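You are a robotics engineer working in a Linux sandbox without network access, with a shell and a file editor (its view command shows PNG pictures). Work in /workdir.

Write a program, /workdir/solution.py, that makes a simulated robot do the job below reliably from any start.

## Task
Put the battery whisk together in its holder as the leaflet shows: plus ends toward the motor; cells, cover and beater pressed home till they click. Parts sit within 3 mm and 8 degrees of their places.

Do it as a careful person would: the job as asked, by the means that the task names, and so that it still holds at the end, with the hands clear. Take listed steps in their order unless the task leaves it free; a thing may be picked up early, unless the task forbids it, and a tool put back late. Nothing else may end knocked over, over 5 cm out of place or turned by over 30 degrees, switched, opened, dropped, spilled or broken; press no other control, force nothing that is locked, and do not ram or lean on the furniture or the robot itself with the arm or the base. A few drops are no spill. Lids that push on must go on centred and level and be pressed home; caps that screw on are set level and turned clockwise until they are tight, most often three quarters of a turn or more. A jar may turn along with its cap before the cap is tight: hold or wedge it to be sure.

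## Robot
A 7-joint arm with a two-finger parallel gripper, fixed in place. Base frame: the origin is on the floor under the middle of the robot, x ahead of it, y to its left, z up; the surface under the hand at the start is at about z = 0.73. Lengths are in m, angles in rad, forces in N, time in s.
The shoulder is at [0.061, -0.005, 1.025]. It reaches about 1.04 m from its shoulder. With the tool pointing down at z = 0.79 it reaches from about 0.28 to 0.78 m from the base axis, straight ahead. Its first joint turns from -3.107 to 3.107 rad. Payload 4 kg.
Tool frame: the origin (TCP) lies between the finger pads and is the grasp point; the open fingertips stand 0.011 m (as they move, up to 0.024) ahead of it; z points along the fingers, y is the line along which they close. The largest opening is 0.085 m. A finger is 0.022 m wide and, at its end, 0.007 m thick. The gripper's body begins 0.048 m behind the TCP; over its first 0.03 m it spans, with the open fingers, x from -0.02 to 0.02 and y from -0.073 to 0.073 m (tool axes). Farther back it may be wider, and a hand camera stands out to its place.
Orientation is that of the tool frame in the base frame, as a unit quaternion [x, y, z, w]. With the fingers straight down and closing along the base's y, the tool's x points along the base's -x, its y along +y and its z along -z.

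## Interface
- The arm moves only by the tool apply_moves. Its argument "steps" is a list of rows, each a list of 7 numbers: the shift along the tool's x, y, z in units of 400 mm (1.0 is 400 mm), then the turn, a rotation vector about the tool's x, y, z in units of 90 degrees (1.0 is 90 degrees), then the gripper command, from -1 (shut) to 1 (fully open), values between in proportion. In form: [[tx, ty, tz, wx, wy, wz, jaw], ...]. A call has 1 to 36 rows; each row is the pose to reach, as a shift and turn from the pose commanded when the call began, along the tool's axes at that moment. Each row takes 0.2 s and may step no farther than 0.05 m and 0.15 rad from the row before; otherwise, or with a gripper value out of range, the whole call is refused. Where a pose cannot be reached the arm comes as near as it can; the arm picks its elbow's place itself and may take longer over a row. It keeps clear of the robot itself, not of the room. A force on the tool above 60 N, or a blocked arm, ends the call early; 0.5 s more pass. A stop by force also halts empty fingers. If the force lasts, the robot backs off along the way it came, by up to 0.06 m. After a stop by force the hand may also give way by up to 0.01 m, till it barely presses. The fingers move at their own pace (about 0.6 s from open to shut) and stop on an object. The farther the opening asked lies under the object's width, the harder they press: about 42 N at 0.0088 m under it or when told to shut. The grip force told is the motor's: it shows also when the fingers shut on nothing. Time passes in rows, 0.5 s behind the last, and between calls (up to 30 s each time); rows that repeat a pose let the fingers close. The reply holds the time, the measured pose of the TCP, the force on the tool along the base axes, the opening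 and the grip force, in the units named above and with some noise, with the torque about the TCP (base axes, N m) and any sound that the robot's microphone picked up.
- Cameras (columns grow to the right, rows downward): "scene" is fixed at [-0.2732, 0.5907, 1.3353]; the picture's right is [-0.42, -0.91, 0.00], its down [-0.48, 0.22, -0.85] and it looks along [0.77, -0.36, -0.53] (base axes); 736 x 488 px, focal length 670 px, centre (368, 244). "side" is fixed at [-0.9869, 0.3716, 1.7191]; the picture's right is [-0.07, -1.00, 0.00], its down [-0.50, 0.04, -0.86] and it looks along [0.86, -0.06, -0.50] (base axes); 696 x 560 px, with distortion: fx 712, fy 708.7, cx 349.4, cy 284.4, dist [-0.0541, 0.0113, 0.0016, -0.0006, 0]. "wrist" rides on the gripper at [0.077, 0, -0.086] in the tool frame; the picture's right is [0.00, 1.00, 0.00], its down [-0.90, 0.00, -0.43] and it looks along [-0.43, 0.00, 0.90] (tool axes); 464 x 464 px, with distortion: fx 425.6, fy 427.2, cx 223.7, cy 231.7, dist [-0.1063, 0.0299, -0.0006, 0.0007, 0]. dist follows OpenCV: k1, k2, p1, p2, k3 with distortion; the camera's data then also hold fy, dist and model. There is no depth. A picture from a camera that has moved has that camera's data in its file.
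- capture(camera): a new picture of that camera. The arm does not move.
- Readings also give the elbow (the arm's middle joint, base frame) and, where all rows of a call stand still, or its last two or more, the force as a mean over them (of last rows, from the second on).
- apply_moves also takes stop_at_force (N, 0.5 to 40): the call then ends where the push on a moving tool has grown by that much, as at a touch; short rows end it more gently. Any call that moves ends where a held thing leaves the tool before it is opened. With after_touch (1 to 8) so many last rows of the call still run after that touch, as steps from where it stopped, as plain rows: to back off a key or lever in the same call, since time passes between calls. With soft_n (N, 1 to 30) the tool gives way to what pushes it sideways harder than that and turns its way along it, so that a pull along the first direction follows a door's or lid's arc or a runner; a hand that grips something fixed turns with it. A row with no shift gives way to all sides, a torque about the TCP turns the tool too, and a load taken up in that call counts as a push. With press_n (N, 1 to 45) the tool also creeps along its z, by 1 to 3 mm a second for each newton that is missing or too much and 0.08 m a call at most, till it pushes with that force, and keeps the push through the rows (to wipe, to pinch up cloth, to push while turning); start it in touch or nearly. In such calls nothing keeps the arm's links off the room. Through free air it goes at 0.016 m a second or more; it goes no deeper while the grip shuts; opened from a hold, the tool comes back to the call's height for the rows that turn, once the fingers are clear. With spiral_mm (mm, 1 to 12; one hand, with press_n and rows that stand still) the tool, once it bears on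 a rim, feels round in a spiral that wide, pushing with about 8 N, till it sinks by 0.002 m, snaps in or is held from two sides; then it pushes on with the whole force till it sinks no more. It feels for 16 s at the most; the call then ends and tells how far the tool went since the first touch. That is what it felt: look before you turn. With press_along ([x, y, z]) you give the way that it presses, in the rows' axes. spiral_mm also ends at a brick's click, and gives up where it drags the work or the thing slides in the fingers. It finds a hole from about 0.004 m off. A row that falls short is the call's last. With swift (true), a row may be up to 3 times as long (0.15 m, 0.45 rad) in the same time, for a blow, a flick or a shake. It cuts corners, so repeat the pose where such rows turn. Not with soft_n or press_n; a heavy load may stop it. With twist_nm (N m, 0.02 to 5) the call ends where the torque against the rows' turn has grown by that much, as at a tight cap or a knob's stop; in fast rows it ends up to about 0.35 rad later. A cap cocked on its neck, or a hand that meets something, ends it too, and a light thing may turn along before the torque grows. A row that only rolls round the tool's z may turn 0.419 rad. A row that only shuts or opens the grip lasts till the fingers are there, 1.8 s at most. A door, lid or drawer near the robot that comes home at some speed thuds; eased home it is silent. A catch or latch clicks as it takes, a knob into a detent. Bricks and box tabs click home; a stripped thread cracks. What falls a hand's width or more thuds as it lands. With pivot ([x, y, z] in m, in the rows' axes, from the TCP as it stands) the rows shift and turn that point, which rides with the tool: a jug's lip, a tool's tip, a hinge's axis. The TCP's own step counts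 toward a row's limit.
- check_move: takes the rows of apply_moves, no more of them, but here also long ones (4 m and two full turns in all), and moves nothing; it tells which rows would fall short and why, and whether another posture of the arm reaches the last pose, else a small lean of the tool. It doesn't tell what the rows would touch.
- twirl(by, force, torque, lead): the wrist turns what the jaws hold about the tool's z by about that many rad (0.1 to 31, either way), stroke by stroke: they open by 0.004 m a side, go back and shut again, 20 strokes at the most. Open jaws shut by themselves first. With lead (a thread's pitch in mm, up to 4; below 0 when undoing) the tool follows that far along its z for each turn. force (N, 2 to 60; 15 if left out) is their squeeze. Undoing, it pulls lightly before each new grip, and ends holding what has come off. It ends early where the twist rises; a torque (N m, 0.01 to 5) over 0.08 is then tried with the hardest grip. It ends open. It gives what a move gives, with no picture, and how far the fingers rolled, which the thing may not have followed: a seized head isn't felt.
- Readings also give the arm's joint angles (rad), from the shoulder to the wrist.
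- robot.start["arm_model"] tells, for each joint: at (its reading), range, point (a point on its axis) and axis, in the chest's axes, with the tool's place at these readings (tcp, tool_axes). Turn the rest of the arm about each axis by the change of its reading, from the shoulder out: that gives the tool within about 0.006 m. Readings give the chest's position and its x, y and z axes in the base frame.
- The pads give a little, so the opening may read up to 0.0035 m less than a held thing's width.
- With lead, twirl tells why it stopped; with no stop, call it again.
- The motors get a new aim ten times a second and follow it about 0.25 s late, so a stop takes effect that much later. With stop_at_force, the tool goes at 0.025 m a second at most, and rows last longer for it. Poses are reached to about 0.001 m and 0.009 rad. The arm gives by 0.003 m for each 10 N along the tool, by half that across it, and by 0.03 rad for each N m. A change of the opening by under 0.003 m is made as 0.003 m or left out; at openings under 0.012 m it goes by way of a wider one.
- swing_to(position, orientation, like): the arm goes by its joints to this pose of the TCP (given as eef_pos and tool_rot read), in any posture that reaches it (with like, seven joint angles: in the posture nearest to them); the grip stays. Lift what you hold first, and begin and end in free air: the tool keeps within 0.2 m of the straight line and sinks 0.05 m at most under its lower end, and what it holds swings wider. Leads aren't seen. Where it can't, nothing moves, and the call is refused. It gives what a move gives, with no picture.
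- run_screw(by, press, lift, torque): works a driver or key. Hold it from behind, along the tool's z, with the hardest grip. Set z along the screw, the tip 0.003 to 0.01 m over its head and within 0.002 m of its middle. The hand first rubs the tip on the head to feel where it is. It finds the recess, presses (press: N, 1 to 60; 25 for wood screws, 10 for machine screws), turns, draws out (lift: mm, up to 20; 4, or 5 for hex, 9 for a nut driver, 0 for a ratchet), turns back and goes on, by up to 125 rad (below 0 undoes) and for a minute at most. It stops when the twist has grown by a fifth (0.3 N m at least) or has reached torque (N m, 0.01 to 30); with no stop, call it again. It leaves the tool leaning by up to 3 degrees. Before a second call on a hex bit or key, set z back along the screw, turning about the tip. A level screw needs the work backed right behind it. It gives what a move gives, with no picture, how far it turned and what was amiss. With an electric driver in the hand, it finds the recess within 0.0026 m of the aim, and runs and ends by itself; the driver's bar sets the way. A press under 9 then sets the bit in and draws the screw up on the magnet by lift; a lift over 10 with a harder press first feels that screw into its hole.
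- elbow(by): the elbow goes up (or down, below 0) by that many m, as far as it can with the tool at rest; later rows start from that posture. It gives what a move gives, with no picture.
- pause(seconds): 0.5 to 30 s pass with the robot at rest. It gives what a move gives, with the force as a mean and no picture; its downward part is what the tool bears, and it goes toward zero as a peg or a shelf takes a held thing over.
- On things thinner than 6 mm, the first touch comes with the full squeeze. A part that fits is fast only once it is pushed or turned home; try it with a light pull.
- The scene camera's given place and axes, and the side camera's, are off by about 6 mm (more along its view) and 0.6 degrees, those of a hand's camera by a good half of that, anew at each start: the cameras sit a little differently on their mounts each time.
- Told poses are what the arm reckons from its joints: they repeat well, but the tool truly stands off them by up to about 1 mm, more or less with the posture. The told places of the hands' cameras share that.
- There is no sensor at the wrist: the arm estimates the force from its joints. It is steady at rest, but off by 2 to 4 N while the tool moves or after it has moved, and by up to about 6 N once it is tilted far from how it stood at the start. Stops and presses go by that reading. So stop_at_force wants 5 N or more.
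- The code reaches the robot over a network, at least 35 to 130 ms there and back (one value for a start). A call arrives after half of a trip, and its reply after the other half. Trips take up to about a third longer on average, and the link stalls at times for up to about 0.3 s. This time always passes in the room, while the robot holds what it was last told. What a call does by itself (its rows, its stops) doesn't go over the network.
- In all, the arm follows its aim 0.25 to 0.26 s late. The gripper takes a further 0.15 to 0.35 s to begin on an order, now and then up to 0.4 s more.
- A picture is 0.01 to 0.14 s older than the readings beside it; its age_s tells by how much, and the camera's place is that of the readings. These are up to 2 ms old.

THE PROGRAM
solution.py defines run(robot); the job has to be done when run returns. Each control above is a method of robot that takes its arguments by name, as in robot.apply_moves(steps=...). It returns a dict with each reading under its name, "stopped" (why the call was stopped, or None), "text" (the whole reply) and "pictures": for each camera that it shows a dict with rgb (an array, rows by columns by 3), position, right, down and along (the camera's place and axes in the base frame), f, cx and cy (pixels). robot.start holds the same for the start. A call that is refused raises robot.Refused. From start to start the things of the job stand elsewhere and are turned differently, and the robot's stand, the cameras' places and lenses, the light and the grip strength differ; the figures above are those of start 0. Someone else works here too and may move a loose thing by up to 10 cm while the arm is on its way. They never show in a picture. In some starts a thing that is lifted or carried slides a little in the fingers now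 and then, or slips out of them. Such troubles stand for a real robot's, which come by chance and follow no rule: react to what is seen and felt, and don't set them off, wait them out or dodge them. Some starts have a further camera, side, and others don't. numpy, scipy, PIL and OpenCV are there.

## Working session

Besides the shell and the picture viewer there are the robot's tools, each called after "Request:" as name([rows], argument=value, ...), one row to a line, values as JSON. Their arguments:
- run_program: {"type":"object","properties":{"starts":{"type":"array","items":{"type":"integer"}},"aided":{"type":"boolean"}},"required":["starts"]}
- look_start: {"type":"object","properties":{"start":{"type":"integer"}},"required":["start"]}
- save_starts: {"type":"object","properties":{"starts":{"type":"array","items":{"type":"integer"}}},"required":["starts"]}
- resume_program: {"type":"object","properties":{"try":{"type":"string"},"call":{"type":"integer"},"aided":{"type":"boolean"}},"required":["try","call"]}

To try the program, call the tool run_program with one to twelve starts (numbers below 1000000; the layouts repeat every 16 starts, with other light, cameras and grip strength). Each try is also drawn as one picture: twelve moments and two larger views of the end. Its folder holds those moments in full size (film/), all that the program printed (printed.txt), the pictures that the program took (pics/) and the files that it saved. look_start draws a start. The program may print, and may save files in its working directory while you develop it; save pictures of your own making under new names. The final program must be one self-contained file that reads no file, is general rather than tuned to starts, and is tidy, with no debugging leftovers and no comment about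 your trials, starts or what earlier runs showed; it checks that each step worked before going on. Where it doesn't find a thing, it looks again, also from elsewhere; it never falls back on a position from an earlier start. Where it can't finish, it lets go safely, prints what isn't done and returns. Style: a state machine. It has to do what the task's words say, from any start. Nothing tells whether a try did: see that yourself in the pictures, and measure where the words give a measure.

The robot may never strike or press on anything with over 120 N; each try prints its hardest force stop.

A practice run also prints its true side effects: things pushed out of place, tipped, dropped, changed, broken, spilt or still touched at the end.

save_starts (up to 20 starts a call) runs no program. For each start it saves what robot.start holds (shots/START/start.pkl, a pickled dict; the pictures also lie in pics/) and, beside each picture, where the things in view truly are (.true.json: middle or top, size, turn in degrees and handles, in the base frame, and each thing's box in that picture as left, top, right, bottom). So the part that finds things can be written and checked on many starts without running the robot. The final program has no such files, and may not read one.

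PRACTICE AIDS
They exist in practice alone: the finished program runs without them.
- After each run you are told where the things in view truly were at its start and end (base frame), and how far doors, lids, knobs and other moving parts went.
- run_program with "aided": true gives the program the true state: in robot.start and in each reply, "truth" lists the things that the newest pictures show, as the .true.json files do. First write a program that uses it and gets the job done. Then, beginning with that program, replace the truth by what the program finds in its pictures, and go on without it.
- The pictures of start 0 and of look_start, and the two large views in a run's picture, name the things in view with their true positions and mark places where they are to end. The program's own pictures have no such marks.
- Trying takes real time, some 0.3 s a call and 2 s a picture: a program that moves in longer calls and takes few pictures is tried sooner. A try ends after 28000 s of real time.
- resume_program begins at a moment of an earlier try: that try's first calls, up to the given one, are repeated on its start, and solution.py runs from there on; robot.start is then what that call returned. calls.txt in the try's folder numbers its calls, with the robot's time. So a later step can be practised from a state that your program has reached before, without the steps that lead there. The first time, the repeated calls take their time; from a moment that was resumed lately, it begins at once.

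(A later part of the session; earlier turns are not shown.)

Request:
run_program(starts=[48,52,61,62,63,59], aided=true)

```text
start 48: the program ran to its end; ended at 569 s after 401 calls; force stops 0; side effects: none; picture: runs/015_start48/film.png
truly, at the start (base frame, m): spring contact middle [0.456, 0.53, 0.738], turned -67.0 degrees; switch block middle [0.431, 0.32, 0.736], turned 158.0 degrees; motor middle [0.578, 0.219, 0.738], turned 147.0 degrees; cell middle [0.379, 0.182, 0.737], turned -160.0 degrees; cell middle [0.422, 0.151, 0.737], turned 45.0 degrees; whisk cover middle [0.389, 0.525, 0.738], turned 133.0 degrees; beater middle [0.619, 0.334, 0.752], turned -141.0 degrees; hopper cover middle [0.707, -0.014, 0.741], turned 135.0 degrees; grounds drawer middle [0.771, -0.092, 0.75], turned -45.0 degrees; mill hopper middle [0.799, 0.078, 0.751], turned 135.0 degrees
truly, at the end (base frame, m): spring contact middle [0.388, 0.425, 0.764], turned -45.0 degrees; switch block middle [0.542, 0.416, 0.736], turned -150.0 degrees; motor middle [0.578, 0.219, 0.738], turned 147.0 degrees; cell middle [0.379, 0.182, 0.737], turned -160.0 degrees; cell middle [0.422, 0.151, 0.737], turned 45.0 degrees; whisk cover middle [0.389, 0.525, 0.738], turned 133.0 degrees; beater middle [0.619, 0.334, 0.752], turned -141.0 degrees; whisk shell middle [0.44, 0.374, 0.759], turned -45.0 degrees; notched rest middle [0.604, 0.346, 0.741], turned -38.0 degrees; leaflet middle [0.596, 0.582, 0.863], turned -43.0 degrees; cell board middle [0.357, 0.319, 0.737], turned -47.0 degrees; mill hopper middle [0.799, 0.078, 0.751], turned 135.0 degrees
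Not done: switch block, motor, front cell, rear cell, cover, beater not in place.
calls 401 t 568.6 shots 64 cpu 77 tries [1, 15, 0, 0, 0, 0, 0] mishaps 0

start 52: the program ran to its end; ended at 464 s after 299 calls; force stops 0; side effects: none; picture: runs/015_start52/film.png
truly, at the start (base frame, m): spring contact middle [0.045, 0.714, 0.738], turned 115.0 degrees; switch block middle [-0.048, 0.575, 0.742], turned 39.0 degrees; motor middle [0.285, 0.518, 0.738], turned -131.0 degrees; cell middle [0.235, 0.573, 0.737], turned 94.0 degrees; cell middle [0.047, 0.464, 0.743], turned -97.0 degrees; whisk cover middle [0.053, 0.651, 0.738], turned 160.0 degrees; beater middle [0.269, 0.673, 0.752], turned -113.0 degrees; hopper cover middle [0.56, 0.49, 0.741], turned 180.0 degrees
truly, at the end (base frame, m): spring contact middle [0.148, 0.676, 0.734], turned 150.0 degrees; switch block middle [-0.048, 0.575, 0.742], turned 39.0 degrees; motor middle [0.285, 0.518, 0.738], turned -131.0 degrees; cell middle [0.235, 0.573, 0.737], turned 94.0 degrees; cell middle [0.047, 0.464, 0.743], turned -97.0 degrees; whisk cover middle [0.053, 0.651, 0.738], turned 160.0 degrees; beater middle [0.269, 0.673, 0.752], turned -113.0 degrees; whisk shell middle [0.096, 0.575, 0.759], turned 0.0 degrees; notched rest middle [0.25, 0.676, 0.741], turned -10.0 degrees; leaflet middle [0.14, 0.839, 0.863], turned 0.0 degrees; cell board middle [0.028, 0.428, 0.737], turned -5.0 degrees
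Not done: spring contact, switch block, motor, front cell, rear cell, cover, beater not in place.
calls 299 t 464.3 shots 60 cpu 75 tries [15, 0, 0, 0, 0, 0, 0] mishaps 0

start 61: the program ran to its end; ended at 466 s after 317 calls; force stops 0; side effects: none; picture: runs/015_start61/film.png
truly, at the start (base frame, m): spring contact middle [0.524, 0.525, 0.738], turned 147.0 degrees; switch block middle [0.472, 0.236, 0.742], turned -100.0 degrees; motor middle [0.606, 0.306, 0.738], turned 152.0 degrees; cell middle [0.345, 0.337, 0.737], turned -16.0 degrees; cell middle [0.641, 0.192, 0.737], turned 67.0 degrees; whisk cover middle [0.462, 0.597, 0.739], turned 57.0 degrees; beater middle [0.588, 0.46, 0.752], turned -145.0 degrees; cell board middle [0.431, 0.361, 0.737], turned -45.0 degrees; whisk shell middle [0.51, 0.445, 0.759], turned -45.0 degrees; lolly stick middle [0.092, 0.658, 0.789], turned -45.0 degrees; notched rest middle [0.573, 0.473, 0.741], turned -42.0 degrees; lolly stick middle [0.134, 0.7, 0.789], turned -45.0 degrees; lolly stick middle [0.177, 0.742, 0.789], turned -45.0 degrees
truly, at the end (base frame, m): spring contact middle [0.457, 0.496, 0.764], turned -45.0 degrees; switch block middle [0.54, 0.413, 0.768], turned 136.0 degrees; motor middle [0.563, 0.392, 0.764], turned 135.0 degrees; cell middle [0.48, 0.474, 0.763], turned -45.0 degrees; cell middle [0.516, 0.438, 0.763], turned -45.0 degrees; whisk cover middle [0.509, 0.445, 0.767], turned -45.0 degrees; beater middle [0.608, 0.347, 0.76], turned 156.0 degrees; whisk shell middle [0.509, 0.445, 0.759], turned -45.0 degrees; notched rest middle [0.573, 0.473, 0.741], turned -42.0 degrees; cell board middle [0.431, 0.361, 0.737], turned -45.0 degrees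; leaflet middle [0.749, 0.586, 0.863], turned -45.0 degrees; mill hopper middle [0.87, 0.148, 0.751], turned 135.0 degrees
The whisk is put together.
calls 317 t 465.6 shots 57 cpu 59 tries [1, 1, 1, 1, 1, 1, 1] mishaps 0

start 62: the program ran to its end; ended at 402 s after 286 calls; force stops 0; side effects: none; picture: runs/015_start62/film.png
truly, at the start (base frame, m): spring contact middle [0.507, -0.352, 0.738], turned 37.0 degrees; switch block middle [0.563, 0.014, 0.742], turned -156.0 degrees; motor middle [0.638, -0.338, 0.738], turned 72.0 degrees; cell middle [0.65, -0.002, 0.737], turned 113.0 degrees; cell middle [0.507, -0.185, 0.741], turned -11.0 degrees; whisk cover middle [0.768, -0.084, 0.738], turned 73.0 degrees; beater middle [0.791, -0.358, 0.752], turned 176.0 degrees; cell board middle [0.557, -0.184, 0.737], turned -83.0 degrees
truly, at the end (base frame, m): spring contact middle [0.674, -0.123, 0.764], turned -90.0 degrees; switch block middle [0.563, 0.014, 0.742], turned -156.0 degrees; motor middle [0.638, -0.338, 0.738], turned 72.0 degrees; cell middle [0.65, -0.002, 0.737], turned 113.0 degrees; cell middle [0.507, -0.185, 0.741], turned -11.0 degrees; whisk cover middle [0.768, -0.084, 0.738], turned 73.0 degrees; beater middle [0.791, -0.358, 0.752], turned 176.0 degrees; lolly stick middle [0.59, 0.25, 0.789], turned -90.0 degrees; lolly stick middle [0.53, 0.25, 0.789], turned -90.0 degrees; lolly stick middle [0.65, 0.25, 0.789], turned -90.0 degrees; lolly stick middle [0.59, 0.34, 0.789], turned -90.0 degrees; lolly stick middle [0.53, 0.34, 0.789], turned -90.0 degrees; slotted block middle [0.59, 0.295, 0.759], turned -90.0 degrees; lolly stick middle [0.65, 0.34, 0.789], turned -90.0 degrees
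Not done: spring contact, switch block, motor, front cell, rear cell, cover, beater not in place.
calls 286 t 401.6 shots 92 cpu 104 tries [1, 0, 0, 0, 0, 0, 0] mishaps 1

start 63: the program ran to its end; ended at 512 s after 350 calls; force stops 0; side effects: none; picture: runs/015_start63/film.png
truly, at the start (base frame, m): spring contact middle [0.464, 0.469, 0.738], turned -148.0 degrees; switch block middle [0.356, 0.339, 0.742], turned -178.0 degrees; motor middle [0.688, 0.246, 0.738], turned 157.0 degrees; cell middle [0.448, 0.403, 0.742], turned -118.0 degrees; cell middle [0.599, 0.136, 0.737], turned 130.0 degrees; whisk cover middle [0.568, 0.522, 0.738], turned -33.0 degrees; beater middle [0.737, 0.348, 0.752], turned -148.0 degrees; cell board middle [0.502, 0.29, 0.737], turned -45.0 degrees; whisk shell middle [0.581, 0.374, 0.759], turned -45.0 degrees; lolly stick middle [0.163, 0.587, 0.789], turned -45.0 degrees; lolly stick middle [0.205, 0.629, 0.789], turned -45.0 degrees
truly, at the end (base frame, m): spring contact middle [0.528, 0.425, 0.764], turned -45.0 degrees; switch block middle [0.611, 0.343, 0.768], turned 135.0 degrees; motor middle [0.633, 0.321, 0.764], turned 135.0 degrees; cell middle [0.587, 0.367, 0.763], turned -45.0 degrees; cell middle [0.551, 0.403, 0.763], turned -45.0 degrees; whisk cover middle [0.58, 0.374, 0.767], turned -45.0 degrees; beater middle [0.678, 0.276, 0.759], turned -152.0 degrees; notched rest middle [0.723, 0.361, 0.741], turned -45.0 degrees; whisk shell middle [0.58, 0.374, 0.759], turned -45.0 degrees; cell board middle [0.502, 0.29, 0.737], turned -45.0 degrees; leaflet middle [0.834, 0.481, 0.863], turned -44.0 degrees; mill hopper middle [0.94, 0.078, 0.751], turned 135.0 degrees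; hopper cover middle [0.849, -0.014, 0.741], turned 135.0 degrees
The whisk is put together.
calls 350 t 512.4 shots 69 cpu 63 tries [1, 1, 1, 1, 1, 1, 2] mishaps 0

start 59: the program ran to its end; ended at 751 s after 406 calls; force stops 0; side effects: none; picture: runs/015_start59/film.png
truly, at the start (base frame, m): spring contact middle [0.519, 0.493, 0.738], turned 178.0 degrees; switch block middle [0.366, 0.557, 0.742], turned 63.0 degrees; motor middle [0.415, 0.29, 0.738], turned 130.0 degrees; cell middle [0.293, 0.489, 0.745], turned -23.0 degrees; cell middle [0.235, 0.413, 0.737], turned 7.0 degrees; whisk cover middle [0.523, 0.665, 0.738], turned -107.0 degrees; beater middle [0.529, 0.349, 0.752], turned 170.0 degrees; notched rest middle [0.528, 0.369, 0.741], turned -87.0 degrees; leaflet middle [0.678, 0.425, 0.863], turned -91.0 degrees; whisk shell middle [0.425, 0.504, 0.759], turned -90.0 degrees; cell board middle [0.31, 0.5, 0.737], turned -90.0 degrees; mill hopper middle [0.47, 0.04, 0.751], turned 90.0 degrees; hopper cover middle [0.34, 0.04, 0.741], turned 90.0 degrees
truly, at the end (base frame, m): spring contact middle [0.424, 0.577, 0.764], turned -90.0 degrees; switch block middle [0.425, 0.461, 0.768], turned 90.0 degrees; motor middle [0.425, 0.43, 0.764], turned 75.0 degrees; cell middle [0.293, 0.489, 0.745], turned -23.0 degrees; cell middle [0.425, 0.499, 0.763], turned -90.0 degrees; whisk cover middle [0.523, 0.665, 0.738], turned -107.0 degrees; beater middle [0.529, 0.349, 0.752], turned 170.0 degrees; whisk shell middle [0.425, 0.504, 0.759], turned -90.0 degrees; cell board middle [0.31, 0.5, 0.737], turned -90.0 degrees; notched rest middle [0.528, 0.369, 0.741], turned -87.0 degrees; leaflet middle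 [0.683, 0.426, 0.863], turned -92.0 degrees
Not done: front cell, rear cell, cover, beater not in place.
calls 406 t 751.3 shots 94 cpu 274 tries [3, 1, 1, 15, 0, 0, 0] mishaps 0
```

```bash
cd /workdir; f() { grep -v -E 'each|hover|arrived|offset|REACH' $1 | cut -c1-170; }; echo 48; f runs/015_start48/log.txt | sed -n 6,62p; echo 52; f runs/015_start52/log.txt | sed -n 6,75p
```

```text
48
#49 s16 CHOOSE None
#49 s16 LOCATE spring contact
   fit 2.19 rival 2.06 at [-99.8 124.2 -17.9] up [0. 0. 1.] yaw -22
#56 s18 GRIP spring contact
   plan ('cost 0.00 width 3 open 19 lean 0', [0.0, 0.0, 28.2], None)
#65 s19 SEAT spring contact
   load 1.69 [-0.7 -0.0 -0.0 | -0.0 -0.3 -0.0] 1.27 [-0.9 -0.0 -0.2 | -0.0 4.5 -0.0] gap 0.0032
   shell [-0.2 0.5 -0.0 | 0.0 -0.0 0.0]
   sink 0.009 True [-0.3 -0.1 -0.1 | 0.1 0.2 0.1] [-0.5  -0.49  0.1 ]
   sink 0.0035 True [0.1 0.1 0.7 | 0.1 0.2 0.1] [ 0.14  0.42 -0.3 ]
   sink 0 True [0.8 -0.5 -0.1 | 0.1 0.2 0.1] [ 0.07 -0.35  0.5 ]
#79 s20 CHECK spring contact
   fit 1.71 rival 1.56 at [-75.5  -0.1   9.7] up [-0.03  0.04  1.  ] yaw 1
#87 s22 CHOOSE spring contact
#87 s22 LOCATE switch block
   fit 2.15 rival 1.37 at [ 30.7 -47.  -20.7] up [ 1.   -0.01 -0.06] yaw 59
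#93 s24 GRIP switch block
   plan ('cost 18.16 width 20 open 24 lean 4', [2.5, 0.0, 21.4], [1.0, 0.0, 0.0])
#102 s25 PARK switch block
#109 s25 CHOOSE switch block
#109 s25 LOCATE switch block
   fit 1.89 rival 1.25 at [ 14.9  71.1 -19.1] up [ 1.    0.04 -0.02] yaw 140
#117 s27 GRIP switch block
   plan ('cost 16.29 width 20 open 36 lean 2', [0.0, 0.0, 21.4], [1.0, 0.0, 0.0])
#125 s28 PARK switch block
#132 s28 CHOOSE switch block
#132 s28 LOCATE switch block
   fit 1.98 rival 1.28 at [ 14.4  71.8 -18. ] up [1.   0.02 0.02] yaw -145
#140 s30 GRIP switch block
   plan ('cost 16.28 width 20 open 36 lean 1', [0.0, 0.0, 21.4], [1.0, 0.0, 0.0])
#148 s31 PARK switch block
#155 s31 CHOOSE switch block
#155 s31 LOCATE switch block
   fit 1.94 rival 1.24 at [ 13.8  69.7 -17.8] up [ 1. -0. -0.] yaw 23
#163 s33 GRIP switch block
   plan ('cost 16.28 width 20 open 36 lean 0', [0.0, 0.0, 21.4], [1.0, 0.0, 0.0])
#171 s34 PARK switch block
#178 s34 CHOOSE switch block
#178 s34 LOCATE switch block
   fit 1.84 rival 1.32 at [ 14.   70.5 -17.7] up [ 1.    0.01 -0.07] yaw 84
#186 s36 GRIP switch block
   plan ('cost 16.29 width 20 open 36 lean 4', [0.0, 0.0, 21.4], [1.0, 0.0, 0.0])
#194 s37 PARK switch block
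   #198 apply_moves stopped in row 2: the force on the tool changed by as much as was asked; the commanded pose now lies on the row's line, as far along as the tool got N
#201 s37 CHOOSE switch block
#201 s37 LOCATE switch block
   fit 1.89 rival 1.30 at [ 28.4 111.7 -17.3] up [ 1.    0.01 -0.01] yaw 109
#209 s39 GRIP switch block
   plan ('cost 16.28 width 20 open 36 lean 1', [0.0, 0.0, 21.4], [1.0, 0.0, 0.0])
#217 s40 PARK switch block
#223 s40 CHOOSE switch block
#223 s40 LOCATE switch block
   fit 2.05 rival 1.28 at [ 29.  111.8 -18.7] up [1.   0.   0.05] yaw -108
#230 s42 GRIP switch block
   plan ('cost 16.29 width 20 open 36 lean 3', [0.0, 0.0, 21.4], [1.0, 0.0, 0.0])
#238 s43 PARK switch block
#245 s43 CHOOSE switch block
52
#48 s16 CHOOSE None
#48 s16 LOCATE spring contact
   fit 2.39 rival 2.19 at [-43.3 137.3 -17.8] up [ 0. -0.  1.] yaw 115
   ends [0.71 0.28]
   fit 2.21 rival 1.99 at [-36.2  76.5 -17.9] up [0. 0. 1.] yaw 160
#55 s18 GRIP spring contact
   plan ('cost 0.16 width 3 open 19 lean 8', [-0.1, 0.0, 28.2], None)
#59 s19 LOCATE spring contact
   fit -0.64 rival -0.65 at [-43.5 136.7 -17.8] up [ 0. -0.  1.] yaw -64
   fit -0.64 rival -0.65 at [-43.9 137.5 -17.8] up [-0.  0.  1.] yaw 114
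#69 s22 SEARCH spring contact
#76 s24 LOCATE spring contact
   fit 1.86 rival 1.85 at [ 37.3  92.7 -23.9] up [1.   0.02 0.02] yaw 69
   ends [0.27 0.15]
   fit 1.95 rival 1.69 at [-36.5  75.9 -16.9] up [0.   0.04 1.  ] yaw 160
#82 s26 GRIP spring contact
   plan ('cost 16.38 width 16 open 32 lean 2', [-5.0, 0.0, 23.9], [1.0, 0.0, 0.0])
#91 s27 LOCATE spring contact
   fit 1.86 rival 1.83 at [ 37.5  93.  -24.4] up [1. 0. 0.] yaw -46
   ends [0.26 0.16]
   fit 1.99 rival 1.72 at [-36.2  76.1 -18. ] up [0.   0.03 1.  ] yaw 160
#99 s29 GRIP spring contact
   plan ('cost 16.38 width 16 open 32 lean 0', [-5.0, 0.0, 23.9], [1.0, 0.0, 0.0])
#109 s30 LOCATE spring contact
   fit 1.92 rival 1.86 at [ 38.1  93.1 -24.4] up [1. 0. 0.] yaw -46
   ends [0.25 0.15]
   fit 1.98 rival 1.74 at [-36.3  76.3 -17.9] up [0. 0. 1.] yaw 160
#117 s32 GRIP spring contact
   plan ('cost 16.33 width 16 open 32 lean 0', [-2.5, 0.0, 23.8], [1.0, 0.0, 0.0])
#127 s33 LOCATE spring contact
   fit 1.84 rival 1.81 at [ 37.   94.9 -24.4] up [1. 0. 0.] yaw -46
   ends [0.26 0.16]
   fit 1.95 rival 1.69 at [-36.4  76.1 -17.7] up [-0.    0.03  1.  ] yaw 160
#135 s35 GRIP spring contact
   plan ('cost 16.28 width 16 open 32 lean 0', [-0.0, 0.0, 23.8], [1.0, 0.0, 0.0])
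#145 s36 LOCATE spring contact
   fit 1.76 rival 1.70 at [ 35.3  97.9 -24.4] up [ 1.  0. -0.] yaw -46
   ends [0.24 0.14]
   fit 1.86 rival 1.65 at [-36.1  76.  -17.9] up [0. 0. 1.] yaw 160
#153 s38 GRIP spring contact
   plan ('cost 16.28 width 16 open 32 lean 0', [0.0, 0.0, 23.8], [1.0, 0.0, 0.0])
#163 s39 LOCATE spring contact
   fit 1.85 rival 1.84 at [ 34.8  97.6 -24.4] up [1. 0. 0.] yaw -46
   ends [0.21 0.15]
   fit 1.67 rival 1.54 at [-36.   76.3 -17.9] up [-0. -0.  1.] yaw 160
#172 s41 GRIP spring contact
   plan ('cost 16.28 width 16 open 32 lean 0', [0.0, 0.0, 23.8], [1.0, 0.0, 0.0])
#182 s42 LOCATE spring contact
   fit 1.91 rival 1.87 at [ 37.3  95.4 -24.4] up [1. 0. 0.] yaw -46
   ends [0.22 0.15]
   fit 1.70 rival 1.58 at [-36.1  76.2 -17.9] up [-0. -0.  1.] yaw 160
#191 s44 GRIP spring contact
   plan ('cost 16.28 width 16 open 32 lean 0', [0.0, 0.0, 23.8], [1.0, 0.0, 0.0])
#200 s45 LOCATE spring contact
   fit 1.94 rival 1.89 at [ 37.5  95.2 -24.4] up [ 1.  0. -0.] yaw -46
   ends [0.23 0.15]
   fit 1.72 rival 1.60 at [-36.2  76.2 -17.9] up [-0. -0.  1.] yaw 160
#209 s47 GRIP spring contact
   plan ('cost 16.28 width 16 open 32 lean 0', [0.0, 0.0, 23.8], [1.0, 0.0, 0.0])
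#218 s48 LOCATE spring contact
   fit 1.91 rival 1.87 at [ 37.9  94.7 -24.4] up [1. 0. 0.] yaw -46
   ends [0.21 0.14]
   fit 1.68 rival 1.56 at [-36.2  76.1 -17.9] up [-0. -0.  1.] yaw 160
#227 s50 GRIP spring contact
   plan ('cost 16.28 width 16 open 32 lean 0', [0.0, 0.0, 23.8], [1.0, 0.0, 0.0])
#237 s51 LOCATE spring contact
   fit 1.82 rival 1.78 at [ 38.6  94.4 -23.7] up [ 1.   -0.06  0.03] yaw -161
   ends [0.22 0.14]
   fit 1.69 rival 1.54 at [-35.9  75.9 -17.9] up [-0. -0.  1.] yaw 160
#246 s53 GRIP spring contact
```

```bash
cd /workdir && f() { grep -v -E 'hover|arrived|REACH' $1 | cut -c1-170; }; echo 62; f runs/015_start62/log.txt | sed -n 6,34p; echo 59; f runs/015_start59/log.txt | grep -v each | sed -n 6,135p
```

```text
62
#42 s14 CHOOSE None
#42 s14 LOCATE spring contact
   fit 2.39 rival 2.21 at [ 157.1 -169.8  -17. ] up [-0.  0.  1.] yaw 127
   each [2.02 2.24]
   offset [232.5 -169.8 -25.0 | -0.2 0.4 127.3]
#48 s16 GRIP spring contact
   plan ('cost 0.88 width 3 open 19 lean 0', [0.0, 0.0, 28.2], None)
#56 s17 SEAT spring contact
   load 1.15 [0.1 -0.0 0.0 | 0.0 -0.0 -0.0] 0.75 [-2.5 -0.1 4.4 | 0.0 20.7 -0.0] gap 0.0032
   shell [-0.1 -0.3 -0.0 | 0.0 -0.0 -0.0]
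   #61 apply_moves stopped in row 3: the held thing left the tool; the commanded pose is now the measured one None  [0.676, -0.1208, 0.8021] [0.6, 1.0, 1.1] [-0.45, 1.065
   MISHAP ['seat', 'lower', 'home_in', 'follow']
#61 s18 RECOVER spring contact
#62 s18 SEARCH spring contact
#69 s20 SURVEY spring contact
#93 s28 TAKE_STOCK spring contact
#93 s28 CHOOSE spring contact
#93 s28 SURVEY spring contact
#117 s36 TAKE_STOCK spring contact
#117 s36 CHOOSE spring contact
#117 s36 SURVEY spring contact
#141 s44 TAKE_STOCK spring contact
#141 s44 CHOOSE spring contact
#141 s44 SURVEY spring contact
#165 s52 TAKE_STOCK spring contact
#165 s52 CHOOSE spring contact
#165 s52 SURVEY spring contact
#189 s60 TAKE_STOCK spring contact
#189 s60 CHOOSE spring contact
59
#42 s14 CHOOSE None
#42 s14 LOCATE spring contact
   fit -0.68 rival -0.69 at [ 12.   96.7 -18.5] up [0. 0. 1.] yaw -92
   fit -0.68 rival -0.69 at [ 12.8  96.5 -18.5] up [ 0. -0.  1.] yaw -91
#52 s17 SEARCH spring contact
#59 s19 LOCATE spring contact
   fit 0.08 rival 0.08 at [-205.8  346.4  -19.9] up [-0.7  -0.    0.71] yaw -160
   fit 0.74 rival 0.68 at [-227.8  358.7  -19.7] up [-0.91 -0.34  0.24] yaw 148
#65 s22 SEARCH spring contact
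#71 s24 SURVEY spring contact
#95 s32 TAKE_STOCK spring contact
#95 s32 CHOOSE spring contact
#95 s32 LOCATE spring contact
   fit 2.06 rival 1.95 at [-66.4 109.3 -18.2] up [-0.  0.  1.] yaw -92
   offset [9.0 109.3 -26.2 | -0.4 -0.0 -92.3]
#101 s34 GRIP spring contact
   plan ('cost 1.28 width 3 open 19 lean 7', [0.1, 0.0, 28.2], None)
#110 s35 SEAT spring contact
   load 1.35 [0.0 -0.1 0.0 | 0.0 0.1 -0.0] 1.13 [-2.2 -0.0 4.1 | 0.0 1.6 0.0] gap 0.0032
   shell [2.0 0.0 0.0 | -0.0 0.0 -0.0]
   sink 0.009 True [0.9 0.7 -0.3 | -0.2 -0.2 -0.1] [ 1.3   2.2  -0.22]
   sink 0.0035 True [-0.1 -0.6 -0.5 | 0.2 0.1 -0.1] [ 1.2   2.6  -0.22]
   sink 0 True [-0.7 -0.6 0.9 | 0.3 0.1 -0.1] [ 0.5   2.2  -0.31]
#124 s36 CHECK spring contact
   fit 1.74 rival 1.60 at [-73.3  -0.5   8. ] up [ 0. -0.  1.] yaw -0
   offset [2.1 -0.5 0.0 | -0.3 0.2 -0.2]
#131 s38 CHOOSE spring contact
#131 s38 LOCATE switch block
   fit 2.18 rival 0.41 at [-51.4 -59.  -17.5] up [-0. -0.  1.] yaw 153
   offset [-95.1 -59.0 -24.5 | -0.2 -0.0 -27.1]
#137 s40 GRIP switch block
   plan ('cost 1.85 width 20 open 29 lean 0', [7.5, 0.0, 24.6], None)
#145 s41 SEAT switch block
   load 2.25 [-0.0 0.0 -0.1 | 0.0 -1.1 0.0] 2.05 [-0.4 0.0 0.6 | 0.0 -0.8 0.0] gap 0.02
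   shell [0.1 0.3 -0.0 | 0.0 0.0 0.0]
   sink 0.009 True [0.2 -0.0 -0.2 | 0.1 0.1 -0.1] [0.3  2.3  0.69]
   sink 0.0035 True [0.0 0.3 3.8 | -0.0 0.3 -0.1] [2.52 0.23 5.49]
   load 2.16 [0.0 0.0 -0.0 | -0.0 -0.0 0.0] 1.19 [-4.6 -0.0 8.5 | -0.0 5.1 0.0] gap 0.02
   shell [-0.8 0.2 -0.0 | -0.0 0.0 -0.0]
   sink 0.009 True [0.7 0.2 -0.3 | -0.1 -0.1 -0.1] [ 4.89  2.1  -1.13]
   sink 0.0035 True [0.9 0.8 3.6 | -0.2 -0.2 -0.1] [ 8.82 -0.47  4.86]
   load 2.07 [-0.1 -0.0 0.1 | -0.0 -0.2 0.0] 1.29 [-4.7 0.0 8.5 | 0.0 2.8 -0.0] gap 0.02
   shell [1.2 0.3 -0.0 | -0.0 -0.0 -0.1]
   sink 0.009 True [0.0 0.7 0.4 | -0.0 -0.0 -0.0] [ 1.99  1.2  -1.21]
   sink 0.0035 True [-0.9 -0.6 3.7 | 0.1 0.2 -0.0] [2.22 1.43 5.78]
   load 2.15 [0.0 0.0 0.0 | 0.0 0.1 0.0] 1.28 [-3.8 0.0 7.0 | 0.0 3.7 0.0] gap 0.02
   shell [-0.2 0.5 0.0 | -0.0 -0.0 -0.1]
   sink 0.009 True [0.2 0.8 0.1 | -0.1 0.1 -0.0] [ 1.59  1.5  -0.81]
   sink 0.0035 True [-0.3 0.1 3.8 | 0.4 -0.0 -0.0] [1.72 1.92 4.98]
   load 2.18 [0.0 0.0 -0.0 | 0.0 0.1 0.0] 1.23 [-3.9 -0.0 7.3 | 0.0 4.2 0.0] gap 0.02
   shell [0.1 0.4 0.0 | -0.0 -0.0 -0.1]
   sink 0.009 True [0.7 0.3 -0.5 | -0.0 0.0 -0.0] [ 5.6   0.7  -0.63]
   sink 0.0035 True [0.5 0.3 3.9 | 0.1 0.1 -0.0] [6.82 0.13 5.07]
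   load 2.11 [-0.1 0.0 0.1 | -0.0 -0.4 0.0] 1.97 [-0.3 0.0 0.5 | -0.0 -0.2 0.0] gap 0.02
   shell [1.0 0.3 0.0 | -0.0 -0.0 -0.1]
   sink 0.009 True [-0.2 -0.0 0.1 | -0.2 0.2 -0.1] [-1.31  2.5  -0.61]
   sink 0.0035 True [0.5 0.5 -0.6 | -0.3 0.1 -0.1] [ 0.59  1.39 -1.31]
   sink 0 True [0.4 -0.3 0.7 | 0.1 -0.3 -0.1] [1.51 2.41 2.18]
#192 s47 CHECK switch block
   fit 1.98 rival 1.56 at [45.8 -0.3  8. ] up [ 0.01 -0.    1.  ] yaw -0
   offset [2.1 -0.3 1.0 | -0.5 -0.2 -0.1]
#200 s49 CHOOSE switch block
#200 s49 LOCATE motor
   fit 1.84 rival 1.49 at [207.5 -13.7 -19.3] up [ 0.  0. -1.] yaw 29
   offset [142.3 -13.7 -26.8 | -0.2 0.3 29.2]
#206 s51 GRIP motor
   plan ('cost 0.00 width 20 open 36 lean 0', [0.0, 0.0, 20.9], None)
#214 s52 SEAT motor
   load 1.78 [-0.4 0.1 0.1 | 0.0 1.1 -0.0] 1.35 [-6.6 0.1 7.8 | 0.0 -1.2 0.0] gap 0.0204
   shell [0.3 0.2 0.0 | 0.0 0.0 0.0]
   sink 0.009 True [0.0 -0.2 -0.1 | 0.0 0.2 0.4] [ 1.79  2.69 -1.72]
   sink 0.0035 True [0.1 0.3 3.1 | 0.1 0.4 -0.1] [2.11 0.11 1.99]
   load 1.69 [0.2 0.0 -0.1 | 0.0 0.2 0.0] 1.51 [-5.6 0.1 6.8 | 0.0 -2.1 0.0] gap 0.0204
   shell [0.2 0.4 -0.0 | 0.0 0.0 0.0]
   sink 0.009 True [0.7 -0.4 -0.4 | -0.0 0.1 -0.0] [ 1.58  1.99 -3.42]
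   sink 0.0035 True [-0.9 0.5 3.3 | 0.0 -0.4 -0.1] [2.72 1.02 4.48]
   load 1.71 [0.1 0.0 -0.1 | 0.0 0.2 0.0] 1.29 [-9.0 0.0 10.9 | -0.0 -4.5 0.0] gap 0.0204
   shell [0.3 0.2 -0.0 | -0.0 -0.0 -0.0]
   sink 0.009 True [-0.0 -0.3 -0.5 | -0.1 -0.3 -0.1] [ 1.5   3.   -0.12]
   sink 0.0035 True [-1.0 0.7 3.3 | 0.4 0.1 -0.1] [0.51 0.52 3.5 ]
   load 1.75 [0.1 0.1 -0.1 | 0.0 0.1 0.0] 1.57 [-3.9 0.1 4.5 | 0.0 -0.9 -0.0] gap 0.0204
   shell [0.2 0.2 -0.0 | -0.0 0.0 -0.0]
   sink 0.009 True [-0.0 0.1 -0.5 | -0.1 -0.1 0.1] [-0.31  1.69 -1.31]
   sink 0.0035 True [0.1 0.4 3.0 | 0.0 0.0 0.1] [3.02 0.02 4.59]
   load 1.81 [0.1 0.1 -0.1 | 0.0 0.0 0.0] 1.34 [-8.7 0.0 10.6 | -0.0 -4.1 0.0] gap 0.0204
   shell [0.1 0.3 0.0 | -0.0 -0.0 -0.0]
   sink 0.009 True [-0.0 0.4 -0.2 | -0.0 -0.1 -0.1] [ 1.99  0.8  -1.11]
   sink 0.0035 True [-0.4 0.6 3.3 | -0.0 0.6 0.4] [1.01 2.82 3.68]
   load 1.86 [0.1 0.1 -0.1 | 0.0 0.2 0.0] 1.30 [-9.7 -0.0 11.9 | -0.0 -4.3 0.0] gap 0.0204
   shell [0.2 0.1 -0.0 | -0.0 -0.0 -0.0]
   sink 0.009 True [0.4 -0.2 0.1 | -0.0 0.3 0.4] [ 0.9   1.4  -0.21]
   sink 0.0035 True [0.0 0.3 0.4 | 0.2 -0.3 -0.2] [ 4.    0.6  -0.82]
#263 s58 CHECK motor
   fit 2.04 rival 1.61 at [67.  -0.5  7.6] up [-0.01 -0.06  1.  ] yaw -0
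   offset [1.8 -0.5 0.1 | -3.9 0.7 -0.2]
#270 s60 CHOOSE motor
#270 s60 LOCATE front cell
   fit 2.16 rival 1.54 at [  92.8 -188.5  -18.6] up [ 0.   -0.82  0.57] yaw 97
   offset [84.0 -188.5 -25.7 | 0.0 0.4 97.4]
#276 s62 GRIP front cell
   plan ('cost 0.02 width 14 open 30 lean 5', [0.0, 0.0, 21.1], None)
#284 s63 SEAT front cell
   load 1.61 [0.3 0.1 -0.1 | -0.0 0.6 0.0] 1.02 [-8.6 0.0 10.7 | 0.0 -3.9 -0.0] gap 0.014
   shell [0.4 0.2 -0.0 | -0.0 -0.0 -0.1]
   sink 0.009 True [0.3 0.1 0.3 | -0.3 0.2 -0.2] [ 1.29  0.99 -1.91]
   sink 0.0035 True [-0.2 -0.7 -0.5 | 0.1 -0.3 0.3] [ 0.19  1.19 -2.01]
#297 s64 PRESS front cell
   press (7, array([ 1.2, -3. ,  6.8]), np.float64(-0.0015623506650481733), [])
   press (20, array([-0.8, -6.7, 19.9]), np.float64(-0.0016623506650481623), [])
   press (30, array([-2.4, -9.7, 30. ]), np.float64(-0.0017623506650481513), [])
   press (42, array([ -5.3, -14. ,  42.1]), np.float64(-0.0020623506650482293), [])
#305 s64 CHECK front cell
   fit 1.94 rival 1.16 at [8.5 0.8 7. ] up [-0.  0.  1.] yaw -0
   offset [-0.3 0.8 -0.1 | -0.0 0.2 -0.2]
#312 s66 PRESS front cell
   press (7, array([ 0.2, -2.6,  7.5]), np.float64(-0.0013899091310006773), [])
   press (20, array([-2. , -6. , 20.5]), np.float64(-0.0016899091310006442), [])
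   press (30, array([-4.1, -9.3, 29.7]), np.float64(-0.0018899091310007332), [])
   press (42, array([ -6.8, -13.3,  41.6]), np.float64(-0.002089909131000711), [])
#320 s66 CHECK front cell
   fit 1.96 rival 1.25 at [7.4 0.5 7.1] up [0. 0. 1.] yaw 0
   offset [-1.4 0.5 -0.0 | 0.0 0.2 0.2]
#327 s68 GRIP front cell
   plan None
#327 s68 LOCATE front cell
   fit 1.88 rival 1.28 at [7.5 0.6 7.1] up [-0.  0.  1.] yaw 0
   offset [-1.3 0.6 -0.0 | -0.0 0.2 0.1]
#333 s70 GRIP front cell
   plan None
#333 s70 LOCATE front cell
```

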